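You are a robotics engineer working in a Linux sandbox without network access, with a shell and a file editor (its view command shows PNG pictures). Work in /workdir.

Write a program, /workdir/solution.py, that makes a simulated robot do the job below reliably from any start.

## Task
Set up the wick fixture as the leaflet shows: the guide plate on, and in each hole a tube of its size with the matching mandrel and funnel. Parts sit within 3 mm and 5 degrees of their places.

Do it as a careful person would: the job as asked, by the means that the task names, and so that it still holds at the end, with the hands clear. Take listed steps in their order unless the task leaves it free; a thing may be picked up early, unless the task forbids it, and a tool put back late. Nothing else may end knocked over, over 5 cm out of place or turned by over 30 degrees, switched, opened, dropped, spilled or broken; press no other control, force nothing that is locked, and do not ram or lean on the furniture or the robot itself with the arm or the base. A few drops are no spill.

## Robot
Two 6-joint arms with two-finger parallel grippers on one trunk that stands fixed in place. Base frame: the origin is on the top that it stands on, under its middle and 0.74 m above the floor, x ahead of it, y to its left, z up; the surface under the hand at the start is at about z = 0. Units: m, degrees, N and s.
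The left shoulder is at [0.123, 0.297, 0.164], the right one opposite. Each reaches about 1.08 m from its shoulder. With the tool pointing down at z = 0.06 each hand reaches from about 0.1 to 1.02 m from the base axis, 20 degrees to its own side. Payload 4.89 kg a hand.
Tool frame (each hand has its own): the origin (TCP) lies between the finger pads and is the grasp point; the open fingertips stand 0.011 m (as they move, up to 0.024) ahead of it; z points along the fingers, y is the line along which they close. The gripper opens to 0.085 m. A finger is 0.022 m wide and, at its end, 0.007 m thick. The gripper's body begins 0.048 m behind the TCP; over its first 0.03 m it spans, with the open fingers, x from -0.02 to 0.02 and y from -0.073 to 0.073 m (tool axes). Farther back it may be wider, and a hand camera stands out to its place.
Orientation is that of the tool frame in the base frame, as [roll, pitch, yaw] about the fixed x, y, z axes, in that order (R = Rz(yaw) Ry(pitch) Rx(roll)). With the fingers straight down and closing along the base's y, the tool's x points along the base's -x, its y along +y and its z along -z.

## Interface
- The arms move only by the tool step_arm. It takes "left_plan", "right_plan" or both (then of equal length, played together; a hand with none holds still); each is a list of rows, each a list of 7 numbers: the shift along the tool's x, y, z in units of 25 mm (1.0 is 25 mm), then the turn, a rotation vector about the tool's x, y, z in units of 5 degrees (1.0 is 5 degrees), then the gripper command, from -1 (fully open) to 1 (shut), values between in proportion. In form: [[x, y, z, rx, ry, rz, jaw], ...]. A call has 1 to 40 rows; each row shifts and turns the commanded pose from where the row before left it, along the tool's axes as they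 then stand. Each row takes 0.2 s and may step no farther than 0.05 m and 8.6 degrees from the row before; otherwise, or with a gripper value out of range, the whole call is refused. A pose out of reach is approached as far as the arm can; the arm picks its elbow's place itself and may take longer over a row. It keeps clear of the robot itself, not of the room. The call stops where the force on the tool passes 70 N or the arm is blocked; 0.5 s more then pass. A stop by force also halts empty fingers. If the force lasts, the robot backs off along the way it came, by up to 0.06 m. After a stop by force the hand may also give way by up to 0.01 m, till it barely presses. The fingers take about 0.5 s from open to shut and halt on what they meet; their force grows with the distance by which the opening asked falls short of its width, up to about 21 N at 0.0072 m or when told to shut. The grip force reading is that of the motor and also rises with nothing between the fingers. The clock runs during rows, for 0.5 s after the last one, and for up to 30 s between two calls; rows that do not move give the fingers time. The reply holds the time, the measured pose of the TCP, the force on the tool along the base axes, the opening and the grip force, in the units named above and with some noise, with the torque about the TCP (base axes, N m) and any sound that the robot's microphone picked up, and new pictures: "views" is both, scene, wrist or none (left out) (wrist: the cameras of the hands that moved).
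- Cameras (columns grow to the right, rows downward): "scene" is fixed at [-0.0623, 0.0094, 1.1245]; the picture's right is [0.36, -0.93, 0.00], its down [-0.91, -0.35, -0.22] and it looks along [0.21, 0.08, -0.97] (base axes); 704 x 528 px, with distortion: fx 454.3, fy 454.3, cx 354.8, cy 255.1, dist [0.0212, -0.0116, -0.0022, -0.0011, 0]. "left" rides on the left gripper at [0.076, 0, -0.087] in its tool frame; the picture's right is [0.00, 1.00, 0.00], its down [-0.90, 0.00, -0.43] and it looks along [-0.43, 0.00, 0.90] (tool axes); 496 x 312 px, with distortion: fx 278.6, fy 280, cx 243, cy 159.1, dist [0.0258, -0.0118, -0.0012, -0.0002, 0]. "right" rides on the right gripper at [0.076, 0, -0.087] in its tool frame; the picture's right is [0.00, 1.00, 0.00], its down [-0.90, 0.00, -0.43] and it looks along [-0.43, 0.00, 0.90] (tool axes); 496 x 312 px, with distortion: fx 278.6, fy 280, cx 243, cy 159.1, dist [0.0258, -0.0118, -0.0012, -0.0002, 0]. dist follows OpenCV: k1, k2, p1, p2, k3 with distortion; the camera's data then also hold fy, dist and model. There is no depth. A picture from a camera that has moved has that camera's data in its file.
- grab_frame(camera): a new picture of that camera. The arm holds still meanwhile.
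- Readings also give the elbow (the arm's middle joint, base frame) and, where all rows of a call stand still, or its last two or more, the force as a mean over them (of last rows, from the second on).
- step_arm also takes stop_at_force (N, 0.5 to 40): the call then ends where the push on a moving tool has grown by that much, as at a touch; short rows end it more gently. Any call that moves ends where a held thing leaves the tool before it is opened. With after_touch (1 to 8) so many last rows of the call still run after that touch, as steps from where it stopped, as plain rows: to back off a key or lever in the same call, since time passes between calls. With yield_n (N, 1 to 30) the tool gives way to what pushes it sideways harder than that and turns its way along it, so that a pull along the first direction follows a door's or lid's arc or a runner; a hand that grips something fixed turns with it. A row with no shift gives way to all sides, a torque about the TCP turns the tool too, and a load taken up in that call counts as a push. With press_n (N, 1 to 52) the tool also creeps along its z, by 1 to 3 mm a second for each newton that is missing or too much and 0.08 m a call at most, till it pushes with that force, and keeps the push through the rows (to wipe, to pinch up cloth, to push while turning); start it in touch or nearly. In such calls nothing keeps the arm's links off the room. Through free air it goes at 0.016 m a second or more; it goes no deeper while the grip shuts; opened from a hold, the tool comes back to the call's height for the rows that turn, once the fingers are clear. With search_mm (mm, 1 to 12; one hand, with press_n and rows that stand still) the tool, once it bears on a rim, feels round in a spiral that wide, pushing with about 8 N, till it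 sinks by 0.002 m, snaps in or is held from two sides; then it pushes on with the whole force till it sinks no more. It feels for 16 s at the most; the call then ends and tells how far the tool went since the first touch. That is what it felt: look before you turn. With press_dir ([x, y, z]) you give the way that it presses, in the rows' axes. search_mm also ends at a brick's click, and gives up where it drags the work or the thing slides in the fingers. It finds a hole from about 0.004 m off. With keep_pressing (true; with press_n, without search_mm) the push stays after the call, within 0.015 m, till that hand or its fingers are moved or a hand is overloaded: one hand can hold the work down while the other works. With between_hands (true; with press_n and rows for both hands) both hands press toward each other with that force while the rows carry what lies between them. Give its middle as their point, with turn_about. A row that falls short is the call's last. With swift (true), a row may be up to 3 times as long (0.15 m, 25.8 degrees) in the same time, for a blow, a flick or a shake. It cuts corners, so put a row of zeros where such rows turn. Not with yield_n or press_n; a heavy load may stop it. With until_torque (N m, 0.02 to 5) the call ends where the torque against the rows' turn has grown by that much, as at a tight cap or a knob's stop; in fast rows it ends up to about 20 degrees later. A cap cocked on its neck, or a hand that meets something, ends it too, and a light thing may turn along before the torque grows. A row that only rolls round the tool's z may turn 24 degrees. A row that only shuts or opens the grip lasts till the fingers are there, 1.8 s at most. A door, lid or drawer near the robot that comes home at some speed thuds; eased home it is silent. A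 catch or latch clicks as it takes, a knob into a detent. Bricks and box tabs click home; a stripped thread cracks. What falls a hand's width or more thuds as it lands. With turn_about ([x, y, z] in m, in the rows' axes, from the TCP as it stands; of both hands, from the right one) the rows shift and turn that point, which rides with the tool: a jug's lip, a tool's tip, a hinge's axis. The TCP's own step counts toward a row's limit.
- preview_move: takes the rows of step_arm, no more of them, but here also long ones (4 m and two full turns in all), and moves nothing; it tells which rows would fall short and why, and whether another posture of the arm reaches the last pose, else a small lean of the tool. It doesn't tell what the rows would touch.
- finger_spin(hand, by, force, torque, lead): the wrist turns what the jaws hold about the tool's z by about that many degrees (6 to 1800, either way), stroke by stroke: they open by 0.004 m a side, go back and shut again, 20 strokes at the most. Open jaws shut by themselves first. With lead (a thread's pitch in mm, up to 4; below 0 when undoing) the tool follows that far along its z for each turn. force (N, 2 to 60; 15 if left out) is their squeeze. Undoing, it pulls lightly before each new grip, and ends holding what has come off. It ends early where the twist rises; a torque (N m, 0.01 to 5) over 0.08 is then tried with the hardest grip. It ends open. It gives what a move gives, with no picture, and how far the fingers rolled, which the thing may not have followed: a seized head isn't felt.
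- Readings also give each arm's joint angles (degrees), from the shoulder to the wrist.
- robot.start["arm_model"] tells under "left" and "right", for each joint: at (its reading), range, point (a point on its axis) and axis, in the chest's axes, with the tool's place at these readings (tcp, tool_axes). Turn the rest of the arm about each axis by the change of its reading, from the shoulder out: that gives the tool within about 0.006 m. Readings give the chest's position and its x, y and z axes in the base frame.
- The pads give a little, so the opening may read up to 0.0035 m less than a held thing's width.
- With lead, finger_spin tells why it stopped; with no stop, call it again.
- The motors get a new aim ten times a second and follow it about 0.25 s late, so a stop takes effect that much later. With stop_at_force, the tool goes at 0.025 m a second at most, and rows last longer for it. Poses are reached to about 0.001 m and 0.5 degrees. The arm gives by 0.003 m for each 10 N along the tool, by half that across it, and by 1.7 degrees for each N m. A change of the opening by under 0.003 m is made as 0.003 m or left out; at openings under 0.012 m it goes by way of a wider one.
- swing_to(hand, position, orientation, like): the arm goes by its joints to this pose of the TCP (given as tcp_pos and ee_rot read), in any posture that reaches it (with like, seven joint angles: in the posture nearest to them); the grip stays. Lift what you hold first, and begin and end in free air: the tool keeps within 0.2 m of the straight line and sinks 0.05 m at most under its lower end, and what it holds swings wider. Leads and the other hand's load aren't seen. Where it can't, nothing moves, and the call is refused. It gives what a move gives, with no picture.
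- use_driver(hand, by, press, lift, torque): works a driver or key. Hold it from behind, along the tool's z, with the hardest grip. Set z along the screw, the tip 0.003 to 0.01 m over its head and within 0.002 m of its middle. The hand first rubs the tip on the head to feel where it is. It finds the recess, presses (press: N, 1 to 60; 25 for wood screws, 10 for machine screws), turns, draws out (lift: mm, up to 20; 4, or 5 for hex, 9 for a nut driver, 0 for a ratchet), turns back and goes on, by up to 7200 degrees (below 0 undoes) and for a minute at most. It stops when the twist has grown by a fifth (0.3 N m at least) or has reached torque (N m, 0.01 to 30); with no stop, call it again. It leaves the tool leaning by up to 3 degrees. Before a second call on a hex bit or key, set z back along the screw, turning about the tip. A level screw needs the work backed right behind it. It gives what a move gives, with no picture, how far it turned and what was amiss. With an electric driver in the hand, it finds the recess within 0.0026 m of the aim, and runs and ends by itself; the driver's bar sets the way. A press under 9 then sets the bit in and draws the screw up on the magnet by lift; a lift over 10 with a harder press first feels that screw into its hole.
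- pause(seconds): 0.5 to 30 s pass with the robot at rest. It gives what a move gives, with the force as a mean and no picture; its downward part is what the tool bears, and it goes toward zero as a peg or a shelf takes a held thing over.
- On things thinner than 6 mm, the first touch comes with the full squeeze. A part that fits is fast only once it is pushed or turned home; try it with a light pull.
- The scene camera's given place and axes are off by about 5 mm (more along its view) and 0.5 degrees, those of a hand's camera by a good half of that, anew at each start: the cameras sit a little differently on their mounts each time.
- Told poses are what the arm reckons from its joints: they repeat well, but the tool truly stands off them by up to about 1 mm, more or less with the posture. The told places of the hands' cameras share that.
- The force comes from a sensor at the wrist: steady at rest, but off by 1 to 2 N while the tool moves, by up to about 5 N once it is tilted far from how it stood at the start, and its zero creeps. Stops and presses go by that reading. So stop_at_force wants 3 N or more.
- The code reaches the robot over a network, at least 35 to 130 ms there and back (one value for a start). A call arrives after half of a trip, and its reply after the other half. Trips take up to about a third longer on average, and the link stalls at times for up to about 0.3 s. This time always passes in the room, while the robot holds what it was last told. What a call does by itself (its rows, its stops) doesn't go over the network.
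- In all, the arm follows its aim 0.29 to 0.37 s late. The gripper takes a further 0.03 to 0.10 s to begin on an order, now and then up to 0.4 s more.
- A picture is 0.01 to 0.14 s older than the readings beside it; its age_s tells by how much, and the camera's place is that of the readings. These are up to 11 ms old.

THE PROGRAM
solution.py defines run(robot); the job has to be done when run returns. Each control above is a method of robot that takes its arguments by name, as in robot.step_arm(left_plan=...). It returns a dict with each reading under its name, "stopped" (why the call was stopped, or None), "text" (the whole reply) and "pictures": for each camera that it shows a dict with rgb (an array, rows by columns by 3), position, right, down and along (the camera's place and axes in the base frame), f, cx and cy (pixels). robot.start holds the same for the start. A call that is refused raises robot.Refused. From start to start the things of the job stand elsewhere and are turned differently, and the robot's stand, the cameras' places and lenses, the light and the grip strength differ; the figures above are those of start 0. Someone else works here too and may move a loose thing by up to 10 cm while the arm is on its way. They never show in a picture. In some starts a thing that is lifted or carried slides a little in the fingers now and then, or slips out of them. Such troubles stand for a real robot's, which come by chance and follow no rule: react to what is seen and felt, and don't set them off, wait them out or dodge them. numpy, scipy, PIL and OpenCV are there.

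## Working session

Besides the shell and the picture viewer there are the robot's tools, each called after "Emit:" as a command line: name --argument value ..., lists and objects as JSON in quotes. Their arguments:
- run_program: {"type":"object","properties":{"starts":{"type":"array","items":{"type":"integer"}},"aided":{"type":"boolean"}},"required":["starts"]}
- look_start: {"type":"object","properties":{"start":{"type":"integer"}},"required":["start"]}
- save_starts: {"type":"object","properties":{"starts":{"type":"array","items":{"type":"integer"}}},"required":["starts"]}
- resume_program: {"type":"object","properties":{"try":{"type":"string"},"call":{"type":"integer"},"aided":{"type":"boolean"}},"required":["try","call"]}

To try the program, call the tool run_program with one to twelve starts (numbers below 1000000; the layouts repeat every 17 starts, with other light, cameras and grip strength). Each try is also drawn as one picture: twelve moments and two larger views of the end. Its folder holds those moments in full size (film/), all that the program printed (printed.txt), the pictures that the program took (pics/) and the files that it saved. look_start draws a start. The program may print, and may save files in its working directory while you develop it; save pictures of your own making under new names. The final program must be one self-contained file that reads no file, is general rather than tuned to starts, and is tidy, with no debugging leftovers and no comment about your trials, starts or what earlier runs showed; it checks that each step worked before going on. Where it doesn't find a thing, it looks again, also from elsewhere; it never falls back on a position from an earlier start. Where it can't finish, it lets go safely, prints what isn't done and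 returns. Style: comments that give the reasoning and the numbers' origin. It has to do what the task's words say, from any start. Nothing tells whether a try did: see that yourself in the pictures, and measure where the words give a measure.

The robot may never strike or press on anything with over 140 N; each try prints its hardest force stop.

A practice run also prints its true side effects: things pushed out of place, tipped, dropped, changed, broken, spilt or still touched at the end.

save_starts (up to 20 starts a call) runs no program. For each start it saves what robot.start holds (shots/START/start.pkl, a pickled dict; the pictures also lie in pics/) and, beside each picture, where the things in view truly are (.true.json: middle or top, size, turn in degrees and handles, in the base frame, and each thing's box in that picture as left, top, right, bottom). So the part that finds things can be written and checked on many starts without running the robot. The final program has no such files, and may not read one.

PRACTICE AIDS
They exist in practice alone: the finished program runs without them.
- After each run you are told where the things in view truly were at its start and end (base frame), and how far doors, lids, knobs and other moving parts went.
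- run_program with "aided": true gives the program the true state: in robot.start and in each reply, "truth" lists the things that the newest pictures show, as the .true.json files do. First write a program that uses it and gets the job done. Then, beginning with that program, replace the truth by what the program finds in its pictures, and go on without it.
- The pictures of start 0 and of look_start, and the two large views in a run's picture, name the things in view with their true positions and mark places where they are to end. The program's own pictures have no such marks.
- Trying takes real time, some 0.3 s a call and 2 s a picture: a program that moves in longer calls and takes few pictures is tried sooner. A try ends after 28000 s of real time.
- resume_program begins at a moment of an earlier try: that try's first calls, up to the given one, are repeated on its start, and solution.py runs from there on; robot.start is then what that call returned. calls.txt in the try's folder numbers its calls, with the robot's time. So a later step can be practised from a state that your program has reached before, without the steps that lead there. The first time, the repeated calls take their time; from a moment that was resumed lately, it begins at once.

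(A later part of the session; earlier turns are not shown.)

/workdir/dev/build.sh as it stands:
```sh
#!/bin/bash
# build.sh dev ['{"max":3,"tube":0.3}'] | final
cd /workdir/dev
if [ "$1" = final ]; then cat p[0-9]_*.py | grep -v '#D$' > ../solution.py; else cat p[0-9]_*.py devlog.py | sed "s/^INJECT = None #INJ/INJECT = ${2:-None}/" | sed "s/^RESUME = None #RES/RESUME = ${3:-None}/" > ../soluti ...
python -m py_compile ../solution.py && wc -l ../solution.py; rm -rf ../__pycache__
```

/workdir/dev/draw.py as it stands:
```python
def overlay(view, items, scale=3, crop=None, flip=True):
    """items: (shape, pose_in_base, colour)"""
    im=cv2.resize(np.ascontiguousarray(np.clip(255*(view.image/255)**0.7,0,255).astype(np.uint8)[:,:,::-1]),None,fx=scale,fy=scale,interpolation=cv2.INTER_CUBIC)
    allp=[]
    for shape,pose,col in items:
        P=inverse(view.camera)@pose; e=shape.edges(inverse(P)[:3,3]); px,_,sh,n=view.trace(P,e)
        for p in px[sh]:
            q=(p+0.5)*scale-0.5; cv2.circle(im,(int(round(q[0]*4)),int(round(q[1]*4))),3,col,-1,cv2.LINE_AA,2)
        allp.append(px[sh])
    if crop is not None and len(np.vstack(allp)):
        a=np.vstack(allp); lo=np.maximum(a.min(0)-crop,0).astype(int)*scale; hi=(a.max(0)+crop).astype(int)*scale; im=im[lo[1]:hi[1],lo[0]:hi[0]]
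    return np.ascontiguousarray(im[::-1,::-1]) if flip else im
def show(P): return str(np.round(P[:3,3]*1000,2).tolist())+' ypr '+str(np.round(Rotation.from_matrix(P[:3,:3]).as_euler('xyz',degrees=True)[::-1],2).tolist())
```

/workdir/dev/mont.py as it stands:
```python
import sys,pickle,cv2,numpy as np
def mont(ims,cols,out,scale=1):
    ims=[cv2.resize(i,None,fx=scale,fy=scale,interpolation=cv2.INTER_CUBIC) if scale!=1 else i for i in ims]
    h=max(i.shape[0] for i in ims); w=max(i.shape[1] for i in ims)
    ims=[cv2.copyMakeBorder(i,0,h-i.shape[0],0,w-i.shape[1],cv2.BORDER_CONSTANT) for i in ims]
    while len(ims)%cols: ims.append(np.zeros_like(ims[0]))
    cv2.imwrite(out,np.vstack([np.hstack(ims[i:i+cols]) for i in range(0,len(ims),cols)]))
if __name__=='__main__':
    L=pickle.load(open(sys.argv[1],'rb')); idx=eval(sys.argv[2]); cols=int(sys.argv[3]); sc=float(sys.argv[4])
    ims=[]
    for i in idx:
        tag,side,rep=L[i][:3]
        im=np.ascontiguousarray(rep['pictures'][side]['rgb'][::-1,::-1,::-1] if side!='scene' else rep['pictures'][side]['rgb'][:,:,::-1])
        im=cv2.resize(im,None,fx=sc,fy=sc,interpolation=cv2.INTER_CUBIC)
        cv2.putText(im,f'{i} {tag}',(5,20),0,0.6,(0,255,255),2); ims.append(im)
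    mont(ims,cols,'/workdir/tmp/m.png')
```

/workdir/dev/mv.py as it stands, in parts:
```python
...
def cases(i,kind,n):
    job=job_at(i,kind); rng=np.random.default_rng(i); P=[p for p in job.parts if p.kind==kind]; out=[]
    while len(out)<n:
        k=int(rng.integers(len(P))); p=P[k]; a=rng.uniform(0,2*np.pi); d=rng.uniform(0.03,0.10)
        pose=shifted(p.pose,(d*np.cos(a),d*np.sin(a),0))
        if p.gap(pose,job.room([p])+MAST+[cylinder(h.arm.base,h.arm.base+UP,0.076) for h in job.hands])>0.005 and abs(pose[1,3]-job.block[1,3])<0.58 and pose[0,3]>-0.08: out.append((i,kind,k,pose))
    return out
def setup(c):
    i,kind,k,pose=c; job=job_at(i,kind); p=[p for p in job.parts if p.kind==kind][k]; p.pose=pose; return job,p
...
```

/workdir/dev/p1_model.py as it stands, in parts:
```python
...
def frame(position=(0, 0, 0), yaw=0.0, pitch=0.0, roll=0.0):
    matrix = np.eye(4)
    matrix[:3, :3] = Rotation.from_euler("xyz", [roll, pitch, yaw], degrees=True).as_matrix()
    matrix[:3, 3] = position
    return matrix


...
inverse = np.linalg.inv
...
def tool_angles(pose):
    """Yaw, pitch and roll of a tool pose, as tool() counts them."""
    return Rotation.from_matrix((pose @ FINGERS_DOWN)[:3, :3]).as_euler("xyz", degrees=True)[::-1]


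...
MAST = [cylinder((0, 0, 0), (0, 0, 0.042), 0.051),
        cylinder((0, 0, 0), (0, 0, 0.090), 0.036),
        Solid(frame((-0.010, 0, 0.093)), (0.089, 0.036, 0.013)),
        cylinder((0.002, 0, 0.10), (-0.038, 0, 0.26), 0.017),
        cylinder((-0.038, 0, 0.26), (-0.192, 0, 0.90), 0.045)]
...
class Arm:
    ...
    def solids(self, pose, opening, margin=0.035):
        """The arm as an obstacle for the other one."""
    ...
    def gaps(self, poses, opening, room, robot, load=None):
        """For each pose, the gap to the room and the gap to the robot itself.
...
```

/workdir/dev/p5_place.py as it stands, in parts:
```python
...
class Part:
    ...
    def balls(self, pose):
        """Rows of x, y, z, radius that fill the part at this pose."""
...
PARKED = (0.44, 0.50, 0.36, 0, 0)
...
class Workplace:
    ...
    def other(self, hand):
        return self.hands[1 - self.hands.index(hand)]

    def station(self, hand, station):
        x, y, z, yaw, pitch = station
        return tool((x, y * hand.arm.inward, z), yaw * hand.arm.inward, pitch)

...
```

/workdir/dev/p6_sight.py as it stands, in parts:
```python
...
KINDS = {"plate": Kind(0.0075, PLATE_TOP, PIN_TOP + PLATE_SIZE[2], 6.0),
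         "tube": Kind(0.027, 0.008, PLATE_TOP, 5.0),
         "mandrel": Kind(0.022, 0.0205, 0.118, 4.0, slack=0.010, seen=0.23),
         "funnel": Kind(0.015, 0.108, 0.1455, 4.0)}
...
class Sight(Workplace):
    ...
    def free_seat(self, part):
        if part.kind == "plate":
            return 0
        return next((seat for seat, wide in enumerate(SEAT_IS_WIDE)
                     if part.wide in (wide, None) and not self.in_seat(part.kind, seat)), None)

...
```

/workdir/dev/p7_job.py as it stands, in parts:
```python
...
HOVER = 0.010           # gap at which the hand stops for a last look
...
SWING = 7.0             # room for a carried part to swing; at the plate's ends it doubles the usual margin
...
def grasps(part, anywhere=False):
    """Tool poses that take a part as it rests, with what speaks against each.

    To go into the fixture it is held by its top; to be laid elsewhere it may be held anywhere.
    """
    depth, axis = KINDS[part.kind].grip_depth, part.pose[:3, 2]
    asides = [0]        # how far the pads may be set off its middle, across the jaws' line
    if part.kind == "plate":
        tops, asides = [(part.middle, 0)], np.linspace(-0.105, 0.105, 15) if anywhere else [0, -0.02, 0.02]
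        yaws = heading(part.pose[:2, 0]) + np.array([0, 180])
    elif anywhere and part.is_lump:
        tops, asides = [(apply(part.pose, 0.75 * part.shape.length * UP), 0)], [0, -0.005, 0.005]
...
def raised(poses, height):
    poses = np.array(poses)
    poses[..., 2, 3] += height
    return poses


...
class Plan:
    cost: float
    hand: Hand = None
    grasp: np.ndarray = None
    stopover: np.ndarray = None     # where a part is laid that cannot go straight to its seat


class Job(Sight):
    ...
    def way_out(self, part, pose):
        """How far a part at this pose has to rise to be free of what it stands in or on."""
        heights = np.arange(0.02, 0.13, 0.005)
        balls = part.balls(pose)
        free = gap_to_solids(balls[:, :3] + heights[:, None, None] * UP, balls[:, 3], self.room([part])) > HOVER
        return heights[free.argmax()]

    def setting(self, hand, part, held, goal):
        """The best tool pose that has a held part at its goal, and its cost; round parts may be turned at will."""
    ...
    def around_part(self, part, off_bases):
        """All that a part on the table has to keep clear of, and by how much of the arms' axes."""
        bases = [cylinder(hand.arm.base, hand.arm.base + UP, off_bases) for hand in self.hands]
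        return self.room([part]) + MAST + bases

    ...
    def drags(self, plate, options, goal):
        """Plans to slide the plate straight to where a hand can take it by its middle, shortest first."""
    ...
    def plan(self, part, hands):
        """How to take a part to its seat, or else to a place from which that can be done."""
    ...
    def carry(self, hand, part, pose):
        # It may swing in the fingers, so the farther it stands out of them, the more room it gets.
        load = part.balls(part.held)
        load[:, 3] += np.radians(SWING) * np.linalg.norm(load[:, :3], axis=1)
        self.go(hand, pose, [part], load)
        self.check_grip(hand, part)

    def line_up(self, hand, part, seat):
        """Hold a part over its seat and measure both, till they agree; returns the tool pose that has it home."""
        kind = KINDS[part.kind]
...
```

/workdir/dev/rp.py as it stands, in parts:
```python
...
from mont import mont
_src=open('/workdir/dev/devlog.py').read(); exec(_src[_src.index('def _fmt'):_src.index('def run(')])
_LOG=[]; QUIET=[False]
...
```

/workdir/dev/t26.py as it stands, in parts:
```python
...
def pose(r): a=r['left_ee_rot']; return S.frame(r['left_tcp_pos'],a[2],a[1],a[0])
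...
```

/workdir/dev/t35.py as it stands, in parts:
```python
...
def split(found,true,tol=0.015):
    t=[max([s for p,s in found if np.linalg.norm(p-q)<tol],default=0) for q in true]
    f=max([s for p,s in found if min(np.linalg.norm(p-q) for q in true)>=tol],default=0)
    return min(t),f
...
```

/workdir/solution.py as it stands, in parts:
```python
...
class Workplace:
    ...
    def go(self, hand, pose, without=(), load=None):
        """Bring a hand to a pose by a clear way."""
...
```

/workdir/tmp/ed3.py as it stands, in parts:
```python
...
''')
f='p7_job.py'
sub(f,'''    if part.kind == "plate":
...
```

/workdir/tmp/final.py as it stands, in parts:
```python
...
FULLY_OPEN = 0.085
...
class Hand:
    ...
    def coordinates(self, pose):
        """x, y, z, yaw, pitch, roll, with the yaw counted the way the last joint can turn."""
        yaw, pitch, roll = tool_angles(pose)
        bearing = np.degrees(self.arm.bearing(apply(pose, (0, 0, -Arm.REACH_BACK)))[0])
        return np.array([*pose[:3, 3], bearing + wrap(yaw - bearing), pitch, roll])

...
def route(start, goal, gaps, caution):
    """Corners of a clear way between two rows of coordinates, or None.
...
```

Emit:
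run_program --starts '[14,6,10]' --aided true

```text
start 14: the program ran to its end; ended at 254 s after 172 calls; force stops 0; side effects: none; picture: runs/047_start14/film.png
truly, at the start (base frame, m): guide plate middle [0.198, 0.422, 0.005], turned -122.0 degrees; wide copper tube middle [0.35, 0.372, 0.06], turned -90.0 degrees; thick mandrel middle [0.35, -0.143, 0.068], turned -90.0 degrees; wide funnel middle [0.272, -0.162, 0.016], turned 19.0 degrees; narrow copper tube middle [0.35, 0.417, 0.06], turned -90.0 degrees; thin mandrel middle [0.35, -0.234, 0.068], turned -90.0 degrees; narrow funnel middle [0.128, -0.263, 0.016], turned 169.0 degrees; narrow copper tube middle [0.35, 0.282, 0.06], turned -90.0 degrees; thin mandrel middle [0.351, -0.278, 0.068], turned -90.0 degrees; narrow funnel middle [0.19, -0.231, 0.016], turned -153.0 degrees; wide copper tube middle [0.35, 0.327, 0.06], turned -90.0 degrees; thick mandrel middle [0.35, -0.188, 0.068], turned -90.0 degrees; wide funnel middle [0.137, 0.087, 0.016], turned 119.0 degrees; wick leaflet middle [0.54, 0.017, 0.133], turned -90.0 degrees; starter kit leaflet middle [0.851, -0.45, 0.133], turned 90.0 degrees
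truly, at the end (base frame, m): guide plate middle [0.29, 0.069, 0.067], turned 90.0 degrees; wide copper tube middle [0.35, 0.372, 0.06], turned -90.0 degrees; thick mandrel middle [0.35, -0.143, 0.068], turned -90.0 degrees; wide funnel middle [0.272, -0.162, 0.016], turned 19.0 degrees; narrow copper tube middle [0.35, 0.417, 0.06], turned -90.0 degrees; thin mandrel middle [0.35, -0.234, 0.068], turned -90.0 degrees; narrow funnel middle [0.128, -0.263, 0.016], turned 169.0 degrees; narrow copper tube middle [0.35, 0.282, 0.06], turned -90.0 degrees; thin mandrel middle [0.351, -0.278, 0.068], turned -90.0 degrees; narrow funnel middle [0.19, -0.231, 0.016], turned -153.0 degrees; wide copper tube middle [0.35, 0.327, 0.06], turned -90.0 degrees; thick mandrel middle [0.35, -0.188, 0.068], turned -90.0 degrees; wide funnel middle [0.137, 0.087, 0.016], turned 119.0 degrees
plate: the left arm finds no clear way
plate: the left arm finds no clear way
Not in place: tube, tube, tube, tube, mandrel, mandrel, mandrel, mandrel, wide funnel, wide funnel, narrow funnel, narrow funnel
calls 173 pics 43 sim 253.7 cpu 63

start 6: the program ran to its end; ended at 199 s after 115 calls; force stops 0; side effects: none; picture: runs/047_start6/film.png
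truly, at the start (base frame, m): guide plate middle [0.188, 0.098, 0.005], turned -97.0 degrees; wide copper tube middle [0.35, 0.272, 0.06], turned -90.0 degrees; thick mandrel middle [0.35, -0.243, 0.068], turned -90.0 degrees; wide funnel middle [0.127, -0.104, 0.016], turned -38.0 degrees; narrow copper tube middle [0.35, 0.317, 0.06], turned -90.0 degrees; thin mandrel middle [0.35, -0.334, 0.068], turned -90.0 degrees; narrow funnel middle [0.196, -0.096, 0.016], turned -33.0 degrees; narrow copper tube middle [0.35, 0.182, 0.06], turned -90.0 degrees; thin mandrel middle [0.351, -0.378, 0.068], turned -90.0 degrees; wide copper tube middle [0.35, 0.227, 0.06], turned -90.0 degrees; thick mandrel middle [0.35, -0.288, 0.068], turned -90.0 degrees; wide funnel middle [0.106, 0.009, 0.016], turned -107.0 degrees; wick leaflet middle [0.503, -0.071, 0.133], turned -96.0 degrees; starter kit leaflet middle [0.851, -0.55, 0.133], turned 90.0 degrees
truly, at the end (base frame, m): guide plate middle [0.29, -0.03, 0.067], turned 90.0 degrees; wide copper tube middle [0.35, 0.272, 0.06], turned -90.0 degrees; thick mandrel middle [0.35, -0.243, 0.068], turned -90.0 degrees; wide funnel middle [0.127, -0.104, 0.016], turned -38.0 degrees; narrow copper tube middle [0.35, 0.317, 0.06], turned -90.0 degrees; thin mandrel middle [0.35, -0.334, 0.068], turned -90.0 degrees; narrow funnel middle [0.196, -0.096, 0.016], turned -33.0 degrees; narrow copper tube middle [0.35, 0.182, 0.06], turned -90.0 degrees; thin mandrel middle [0.351, -0.378, 0.068], turned -90.0 degrees; narrow funnel middle [0.249, -0.223, 0.016], turned -24.0 degrees; wide copper tube middle [0.35, 0.227, 0.06], turned -90.0 degrees; thick mandrel middle [0.35, -0.288, 0.068], turned -90.0 degrees; wide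 funnel middle [0.106, 0.009, 0.016], turned -107.0 degrees
Not in place: tube, tube, tube, tube, mandrel, mandrel, mandrel, mandrel, wide funnel, wide funnel, narrow funnel, narrow funnel
calls 116 pics 31 sim 198.7 cpu 124

start 10: the program ran to its end; ended at 210 s after 121 calls; force stops 0; side effects: none; picture: runs/047_start10/film.png
truly, at the start (base frame, m): guide plate middle [0.333, 0.568, 0.005], turned -177.0 degrees; wide copper tube middle [0.4, 0.423, 0.06], turned -90.0 degrees; thick mandrel middle [0.4, -0.092, 0.068], turned -90.0 degrees; wide funnel middle [0.085, -0.038, 0.016], turned -29.0 degrees; narrow copper tube middle [0.4, 0.467, 0.06], turned -90.0 degrees; thin mandrel middle [0.4, -0.184, 0.068], turned -90.0 degrees; narrow funnel middle [0.418, 0.037, 0.016], turned 112.0 degrees; narrow copper tube middle [0.4, 0.332, 0.06], turned -90.0 degrees; thin mandrel middle [0.401, -0.228, 0.068], turned -90.0 degrees; narrow funnel middle [0.556, -0.138, 0.016], turned 37.0 degrees; wide copper tube middle [0.4, 0.378, 0.06], turned -90.0 degrees; thick mandrel middle [0.4, -0.137, 0.068], turned -90.0 degrees; wide funnel middle [0.221, 0.187, 0.016], turned 86.0 degrees; wick leaflet middle [0.579, 0.107, 0.133], turned -90.0 degrees
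truly, at the end (base frame, m): guide plate middle [0.34, 0.12, 0.067], turned -90.0 degrees; wide copper tube middle [0.4, 0.423, 0.06], turned -90.0 degrees; thick mandrel middle [0.4, -0.092, 0.068], turned -90.0 degrees; wide funnel middle [0.085, -0.038, 0.016], turned -29.0 degrees; narrow copper tube middle [0.4, 0.467, 0.06], turned -90.0 degrees; thin mandrel middle [0.4, -0.184, 0.068], turned -90.0 degrees; narrow funnel middle [0.418, 0.037, 0.016], turned 112.0 degrees; narrow copper tube middle [0.4, 0.332, 0.06], turned -90.0 degrees; thin mandrel middle [0.401, -0.228, 0.068], turned -90.0 degrees; narrow funnel middle [0.556, -0.138, 0.016], turned 37.0 degrees; wide copper tube middle [0.4, 0.378, 0.06], turned -90.0 degrees; thick mandrel middle [0.4, -0.137, 0.068], turned -90.0 degrees; wide funnel middle [0.221, 0.187, 0.016], turned 86.0 degrees
Not in place: tube, tube, tube, tube, mandrel, mandrel, mandrel, mandrel, wide funnel, wide funnel, narrow funnel, narrow funnel
calls 122 pics 31 sim 210.3 cpu 84
```

```bash
cd /workdir && sed -n '/ plate \[/,$p' runs/047_start14/debug.txt | cut -c1-170 | grep -v "funnel\|racks\|calibrated\|closed\|located" | head -40; grep -h "forced\|dragged\|examined" runs/047_start6/debug.txt runs/047_start10/debug.txt | cut -c1-150
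```

```text
[68 t65] plate [196.0,422.0,10.0][58.0,0.0,0.0] [0.75, 0.33, 0.3]
[68 t65] plan forced left [108.1,0.0,17.4][180.0,-15.0,180.0] [0.0,-60.0,0.0][0.0,0.0,0.0]
[72 t89] plan forced left [108.1,-0.0,17.4][-180.0,-15.0,180.0] [0.0,-50.0,0.0][0.0,0.0,0.0]
[78 t105] gripped 0.036 [0.0,-0.9,-0.1] [0.4082,0.0082,-0.0208]
[82 t110] dragged [240.2,394.3,10.0][57.8,-0.0,-0.0] [239.2,394.4,10.1][57.8,-0.0,-0.0]
[93 t126] examined plate [238.8,394.6,10.2][57.5,-0.0,-0.0] 0.02391 0.7708 3 T[guide [-0.2,-0.4,0.2] tilt 0 yaw -122.0]
[93 t126] plan plate left 11.04 [0.2433,0.4017,0.0267] [57.5322,45.0,-0.0] None
[97 t131] plan plate left 11.15 [0.2433,0.4011,0.0267] [57.5484,45.0,0.0] None
[103 t138] gripped 0.036 [0.8,-1.8,0.1] [0.4343,0.4779,-0.0701]
[105 t140]    no way left 0 True
[105 t140]    no way left 0.25 True
[105 t140]    no way left 0.5 True
[105 t140]    no way left 1 True
[110 t157] SETBACK plate the left arm finds no clear way T[guide [-0.6,-0.8,0.2] tilt 0 yaw -122.0]
[121 t173] examined plate [239.5,394.9,10.3][57.6,-0.1,0.1] 0.1078 0.7741 3 T[guide [-0.5,-0.1,0.3] tilt 0 yaw -122.0]
[121 t173] plan plate left 17.6 [0.244,0.402,0.0268] [57.6181,45.0,0.0] None
[125 t178] plan plate left 17.56 [0.2438,0.4012,0.0268] [57.6987,45.0,0.0] None
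[131 t185] gripped 0.036 [0.6,-2.6,0.0] [0.5765,0.2471,0.0434]
[133 t187]    no way left 0 True
[133 t187]    no way left 0.25 True
[133 t187]    no way left 0.5 True
[133 t187]    no way left 1 True
[138 t202] SETBACK plate the left arm finds no clear way T[guide [-0.5,-1.6,0.6] tilt 0 yaw -122.0]
[149 t218] examined plate [239.9,395.1,10.6][57.7,0.0,0.1] 0.07972 0.7733 3 T[guide [-0.1,-0.9,0.6] tilt 0 yaw -122.0]
[149 t218] plan plate left 19.05 [0.2344,0.3864,0.0252] [57.6893,55.0,0.0] None
[153 t226] plan plate left 18.86 [0.2342,0.3858,0.0252] [57.6505,55.0,-0.0] None
[159 t232] gripped 0.036 [1.0,-2.3,-0.7] [0.0528,0.4394,0.5494]
[165 t243]   in hand [-1.0,-0.4,-0.6][-0.0,0.3,0.0] 0.6905 0.6906 opening 0.036 1 T[guide [-0.1,0.5,-0.4] tilt 0 yaw 90.0]
[165 t243]   error [-1.8,0.6,-43.4][-0.0,-0.1,0.1]
[167 t247]   feel 0 -0.0897 [-0.4563,0.2887] [-0.6,2.5,-0.4] 0.036
[170 t250] check plate [0.5,0.3,0.5][0.0,-0.1,-0.0] 0.6349 T[guide [-0.8,0.9,0.7] tilt 0 yaw 90.0]
[67 t66] plan forced left [-105.0,0.0,15.4][180.0,0.0,180.0] [95.3,55.0,0.0][-0.0,0.0,-0.0]
[71 t102] plan forced left [-105.0,0.0,15.4][180.0,-0.0,-180.0] [95.3,55.0,0.0][0.0,0.0,-0.0]
[81 t146] dragged [143.5,199.6,10.0][83.3,-0.0,0.0] [143.8,199.0,10.0][83.2,0.0,0.0]
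[93 t169] examined plate [143.6,198.7,10.1][83.4,0.0,0.0] 0.02221 0.7953 3 T[guide [-0.4,0.7,0.1] tilt 0 yaw -97.0]
[68 t65] plan forced left [105.0,0.0,15.4][-180.0,0.0,-180.0] [0.0,-50.0,0.0][0.0,0.0,0.0]
[75 t103] plan forced left [105.0,-0.0,15.4][-180.0,-0.0,180.0] [0.0,-50.0,-0.0][0.0,0.0,0.0]
[85 t145] dragged [334.1,518.2,10.0][2.9,-0.0,-0.0] [334.0,527.0,10.0][3.0,-0.0,-0.0]
[96 t160] examined plate [333.7,527.3,10.1][2.8,-0.0,0.0] 0.03511 0.8416 3 T[guide [-1.3,0.3,0.1] tilt 0 yaw -177.0]
```

```bash
cd /workdir/dev && cat > t41.py <<'EOF'
exec(open('/workdir/dev/mv.py').read().split("if __name__")[0])
def carry_way(job,p,pl,swing,caution=0.0):
    h=pl.hand; o=job.other(h); held=inverse(pl.grasp)@p.pose; k=KINDS[p.kind]
    goal,_=job.setting(h,p,held,job.goal(job.block,p,job.free_seat(p)))
    a=raised(pl.grasp,job.way_out(p,p.pose)+0.005); b=raised(goal,k.entry-k.seated+2*HOVER)
    load=p.balls(held); load[:,3]+=np.radians(swing)*np.linalg.norm(load[:,:3],axis=1)
    room,robot=job.room([p]),MAST+o.arm.solids(job.station(o,PARKED),FULLY_OPEN)
    g=lambda P:h.arm.gaps(P,p.width,room,robot,load)
    return route(h.coordinates(a),h.coordinates(b),g,caution),g,a,b
def two(c):
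    job,p=setup(c); pl=job.plan(p,job.hands); tag=''
    if pl.stopover is not None: p.pose=pl.stopover; pl=job.plan(p,job.hands); tag='dragged '
    w,g,a,b=carry_way(job,p,pl,SWING)
    if w is not None: return None
    G=np.array(g(raised(np.array([a]*4),np.array([0,0.03,0.06,0.1]))))*1000
    return f"{c[0]}:({p.pose[0,3]*100:.0f},{p.pose[1,3]*100:.0f}) {tag}pitch {tool_angles(pl.grasp)[1]:.0f} up room {G[0].round().tolist()} robot {G[1].round().tolist()} yaws {pl.hand.coordinates(a)[3]:.0f}->{pl.hand.coordinates(b)[3]:.0f} end {np.round(np.ravel(g(b[None]))*1000).tolist()} noswing {carry_way(job,p,pl,0)[0] is not None}"
if __name__=='__main__':
    C=[(14,'plate',0,frame((0.2388,0.3946,0.01),57.5))]+[c for i in range(17) for c in cases(i,'plate',16)]
    R=[r for r in Pool(2).map(two,C,2) if r]; print(len(R),'of',len(C)); print('\n'.join(R))
EOF
time timeout 578 python t41.py
```

```text
Traceback (most recent call last):
  File "/workdir/dev/t41.py", line 1, in <module>
    exec(open('/workdir/dev/mv.py').read().split("if __name__")[0])
    ~~~~^^^^^^^^^^^^^^^^^^^^^^^^^^^^^^^^^^^^^^^^^^^^^^^^^^^^^^^^^^^
  File "<string>", line 2, in <module>
  File "<string>", line 3, in <module>
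  File "<string>", line 6, in <module>
  File "<string>", line 24, in <module>
NameError: name 'INJECT' is not defined

real	0m0.465s
user	0m0.591s
sys	0m0.062s
```

```bash
cd /workdir/dev && sed -i "s/_src.index('def run(')/_src.index('class _Fresh')/" rp.py && time timeout 578 python t41.py
```

```text
2 of 273
14:(24,39) pitch 45 up room [8.0, 18.0, 33.0, 49.0] robot [13.0, -1.0, -30.0, -68.0] yaws 58->90 end [4.0, 43.0] noswing True
9:(13,25) pitch -15 up room [2.0, 11.0, 19.0, 29.0] robot [-20.0, -20.0, -21.0, -51.0] yaws 140->90 end [4.0, 79.0] noswing True
real	1m6.365s
user	2m9.182s
sys	0m0.696s
```

```bash
cd /workdir/dev && python - <<'EOF'
p='p7_job.py'; s=open(p).read()
def rep(a,b):
    global s
    assert s.count(a)==1,a; s=s.replace(a,b)
rep("""        load = part.balls(part.held)
        load[:, 3] += np.radians(SWING) * np.linalg.norm(load[:, :3], axis=1)
        self.go(hand, pose, [part], load)
""","""        load = part.balls(part.held)
        load[:, 3] += np.radians(SWING) * np.linalg.norm(load[:, :3], axis=1)
        try:
            self.go(hand, pose, [part], load)
        except NoWay:
            self.go(hand, pose, [part], part.balls(part.held))      # out of a corner, the usual margin has to do
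""")
rep("    stopover: np.ndarray = None     # where a part is laid that cannot go straight to its seat","    stopover: np.ndarray = None     # where a part is laid or slid that cannot go straight to its seat")
rep("To go into the fixture it is held by its top; to be laid elsewhere it may be held anywhere.","To go into the fixture it is held by its top or middle; to be brought elsewhere it may be held anywhere.")
rep('''"""All that a part on the table has to keep clear of, and by how much of the arms' axes."""''','''"""All that a part on the table has to keep clear of, with a radius of off_bases round each arm's foot."""''')
open(p,'w').write(s)
EOF
cd .. && dev/build.sh final && cp solution.py tmp/final_048.py && md5sum solution.py && grep -nE "dbg|truth|#D|[^_]open\(|pickle|INJECT" solution.py; awk 'length>120{print FILENAME": "FNR}' solution.py
```

```text
2018 ../solution.py
c29a28538551a5622c8092ac6d164017  solution.py
```

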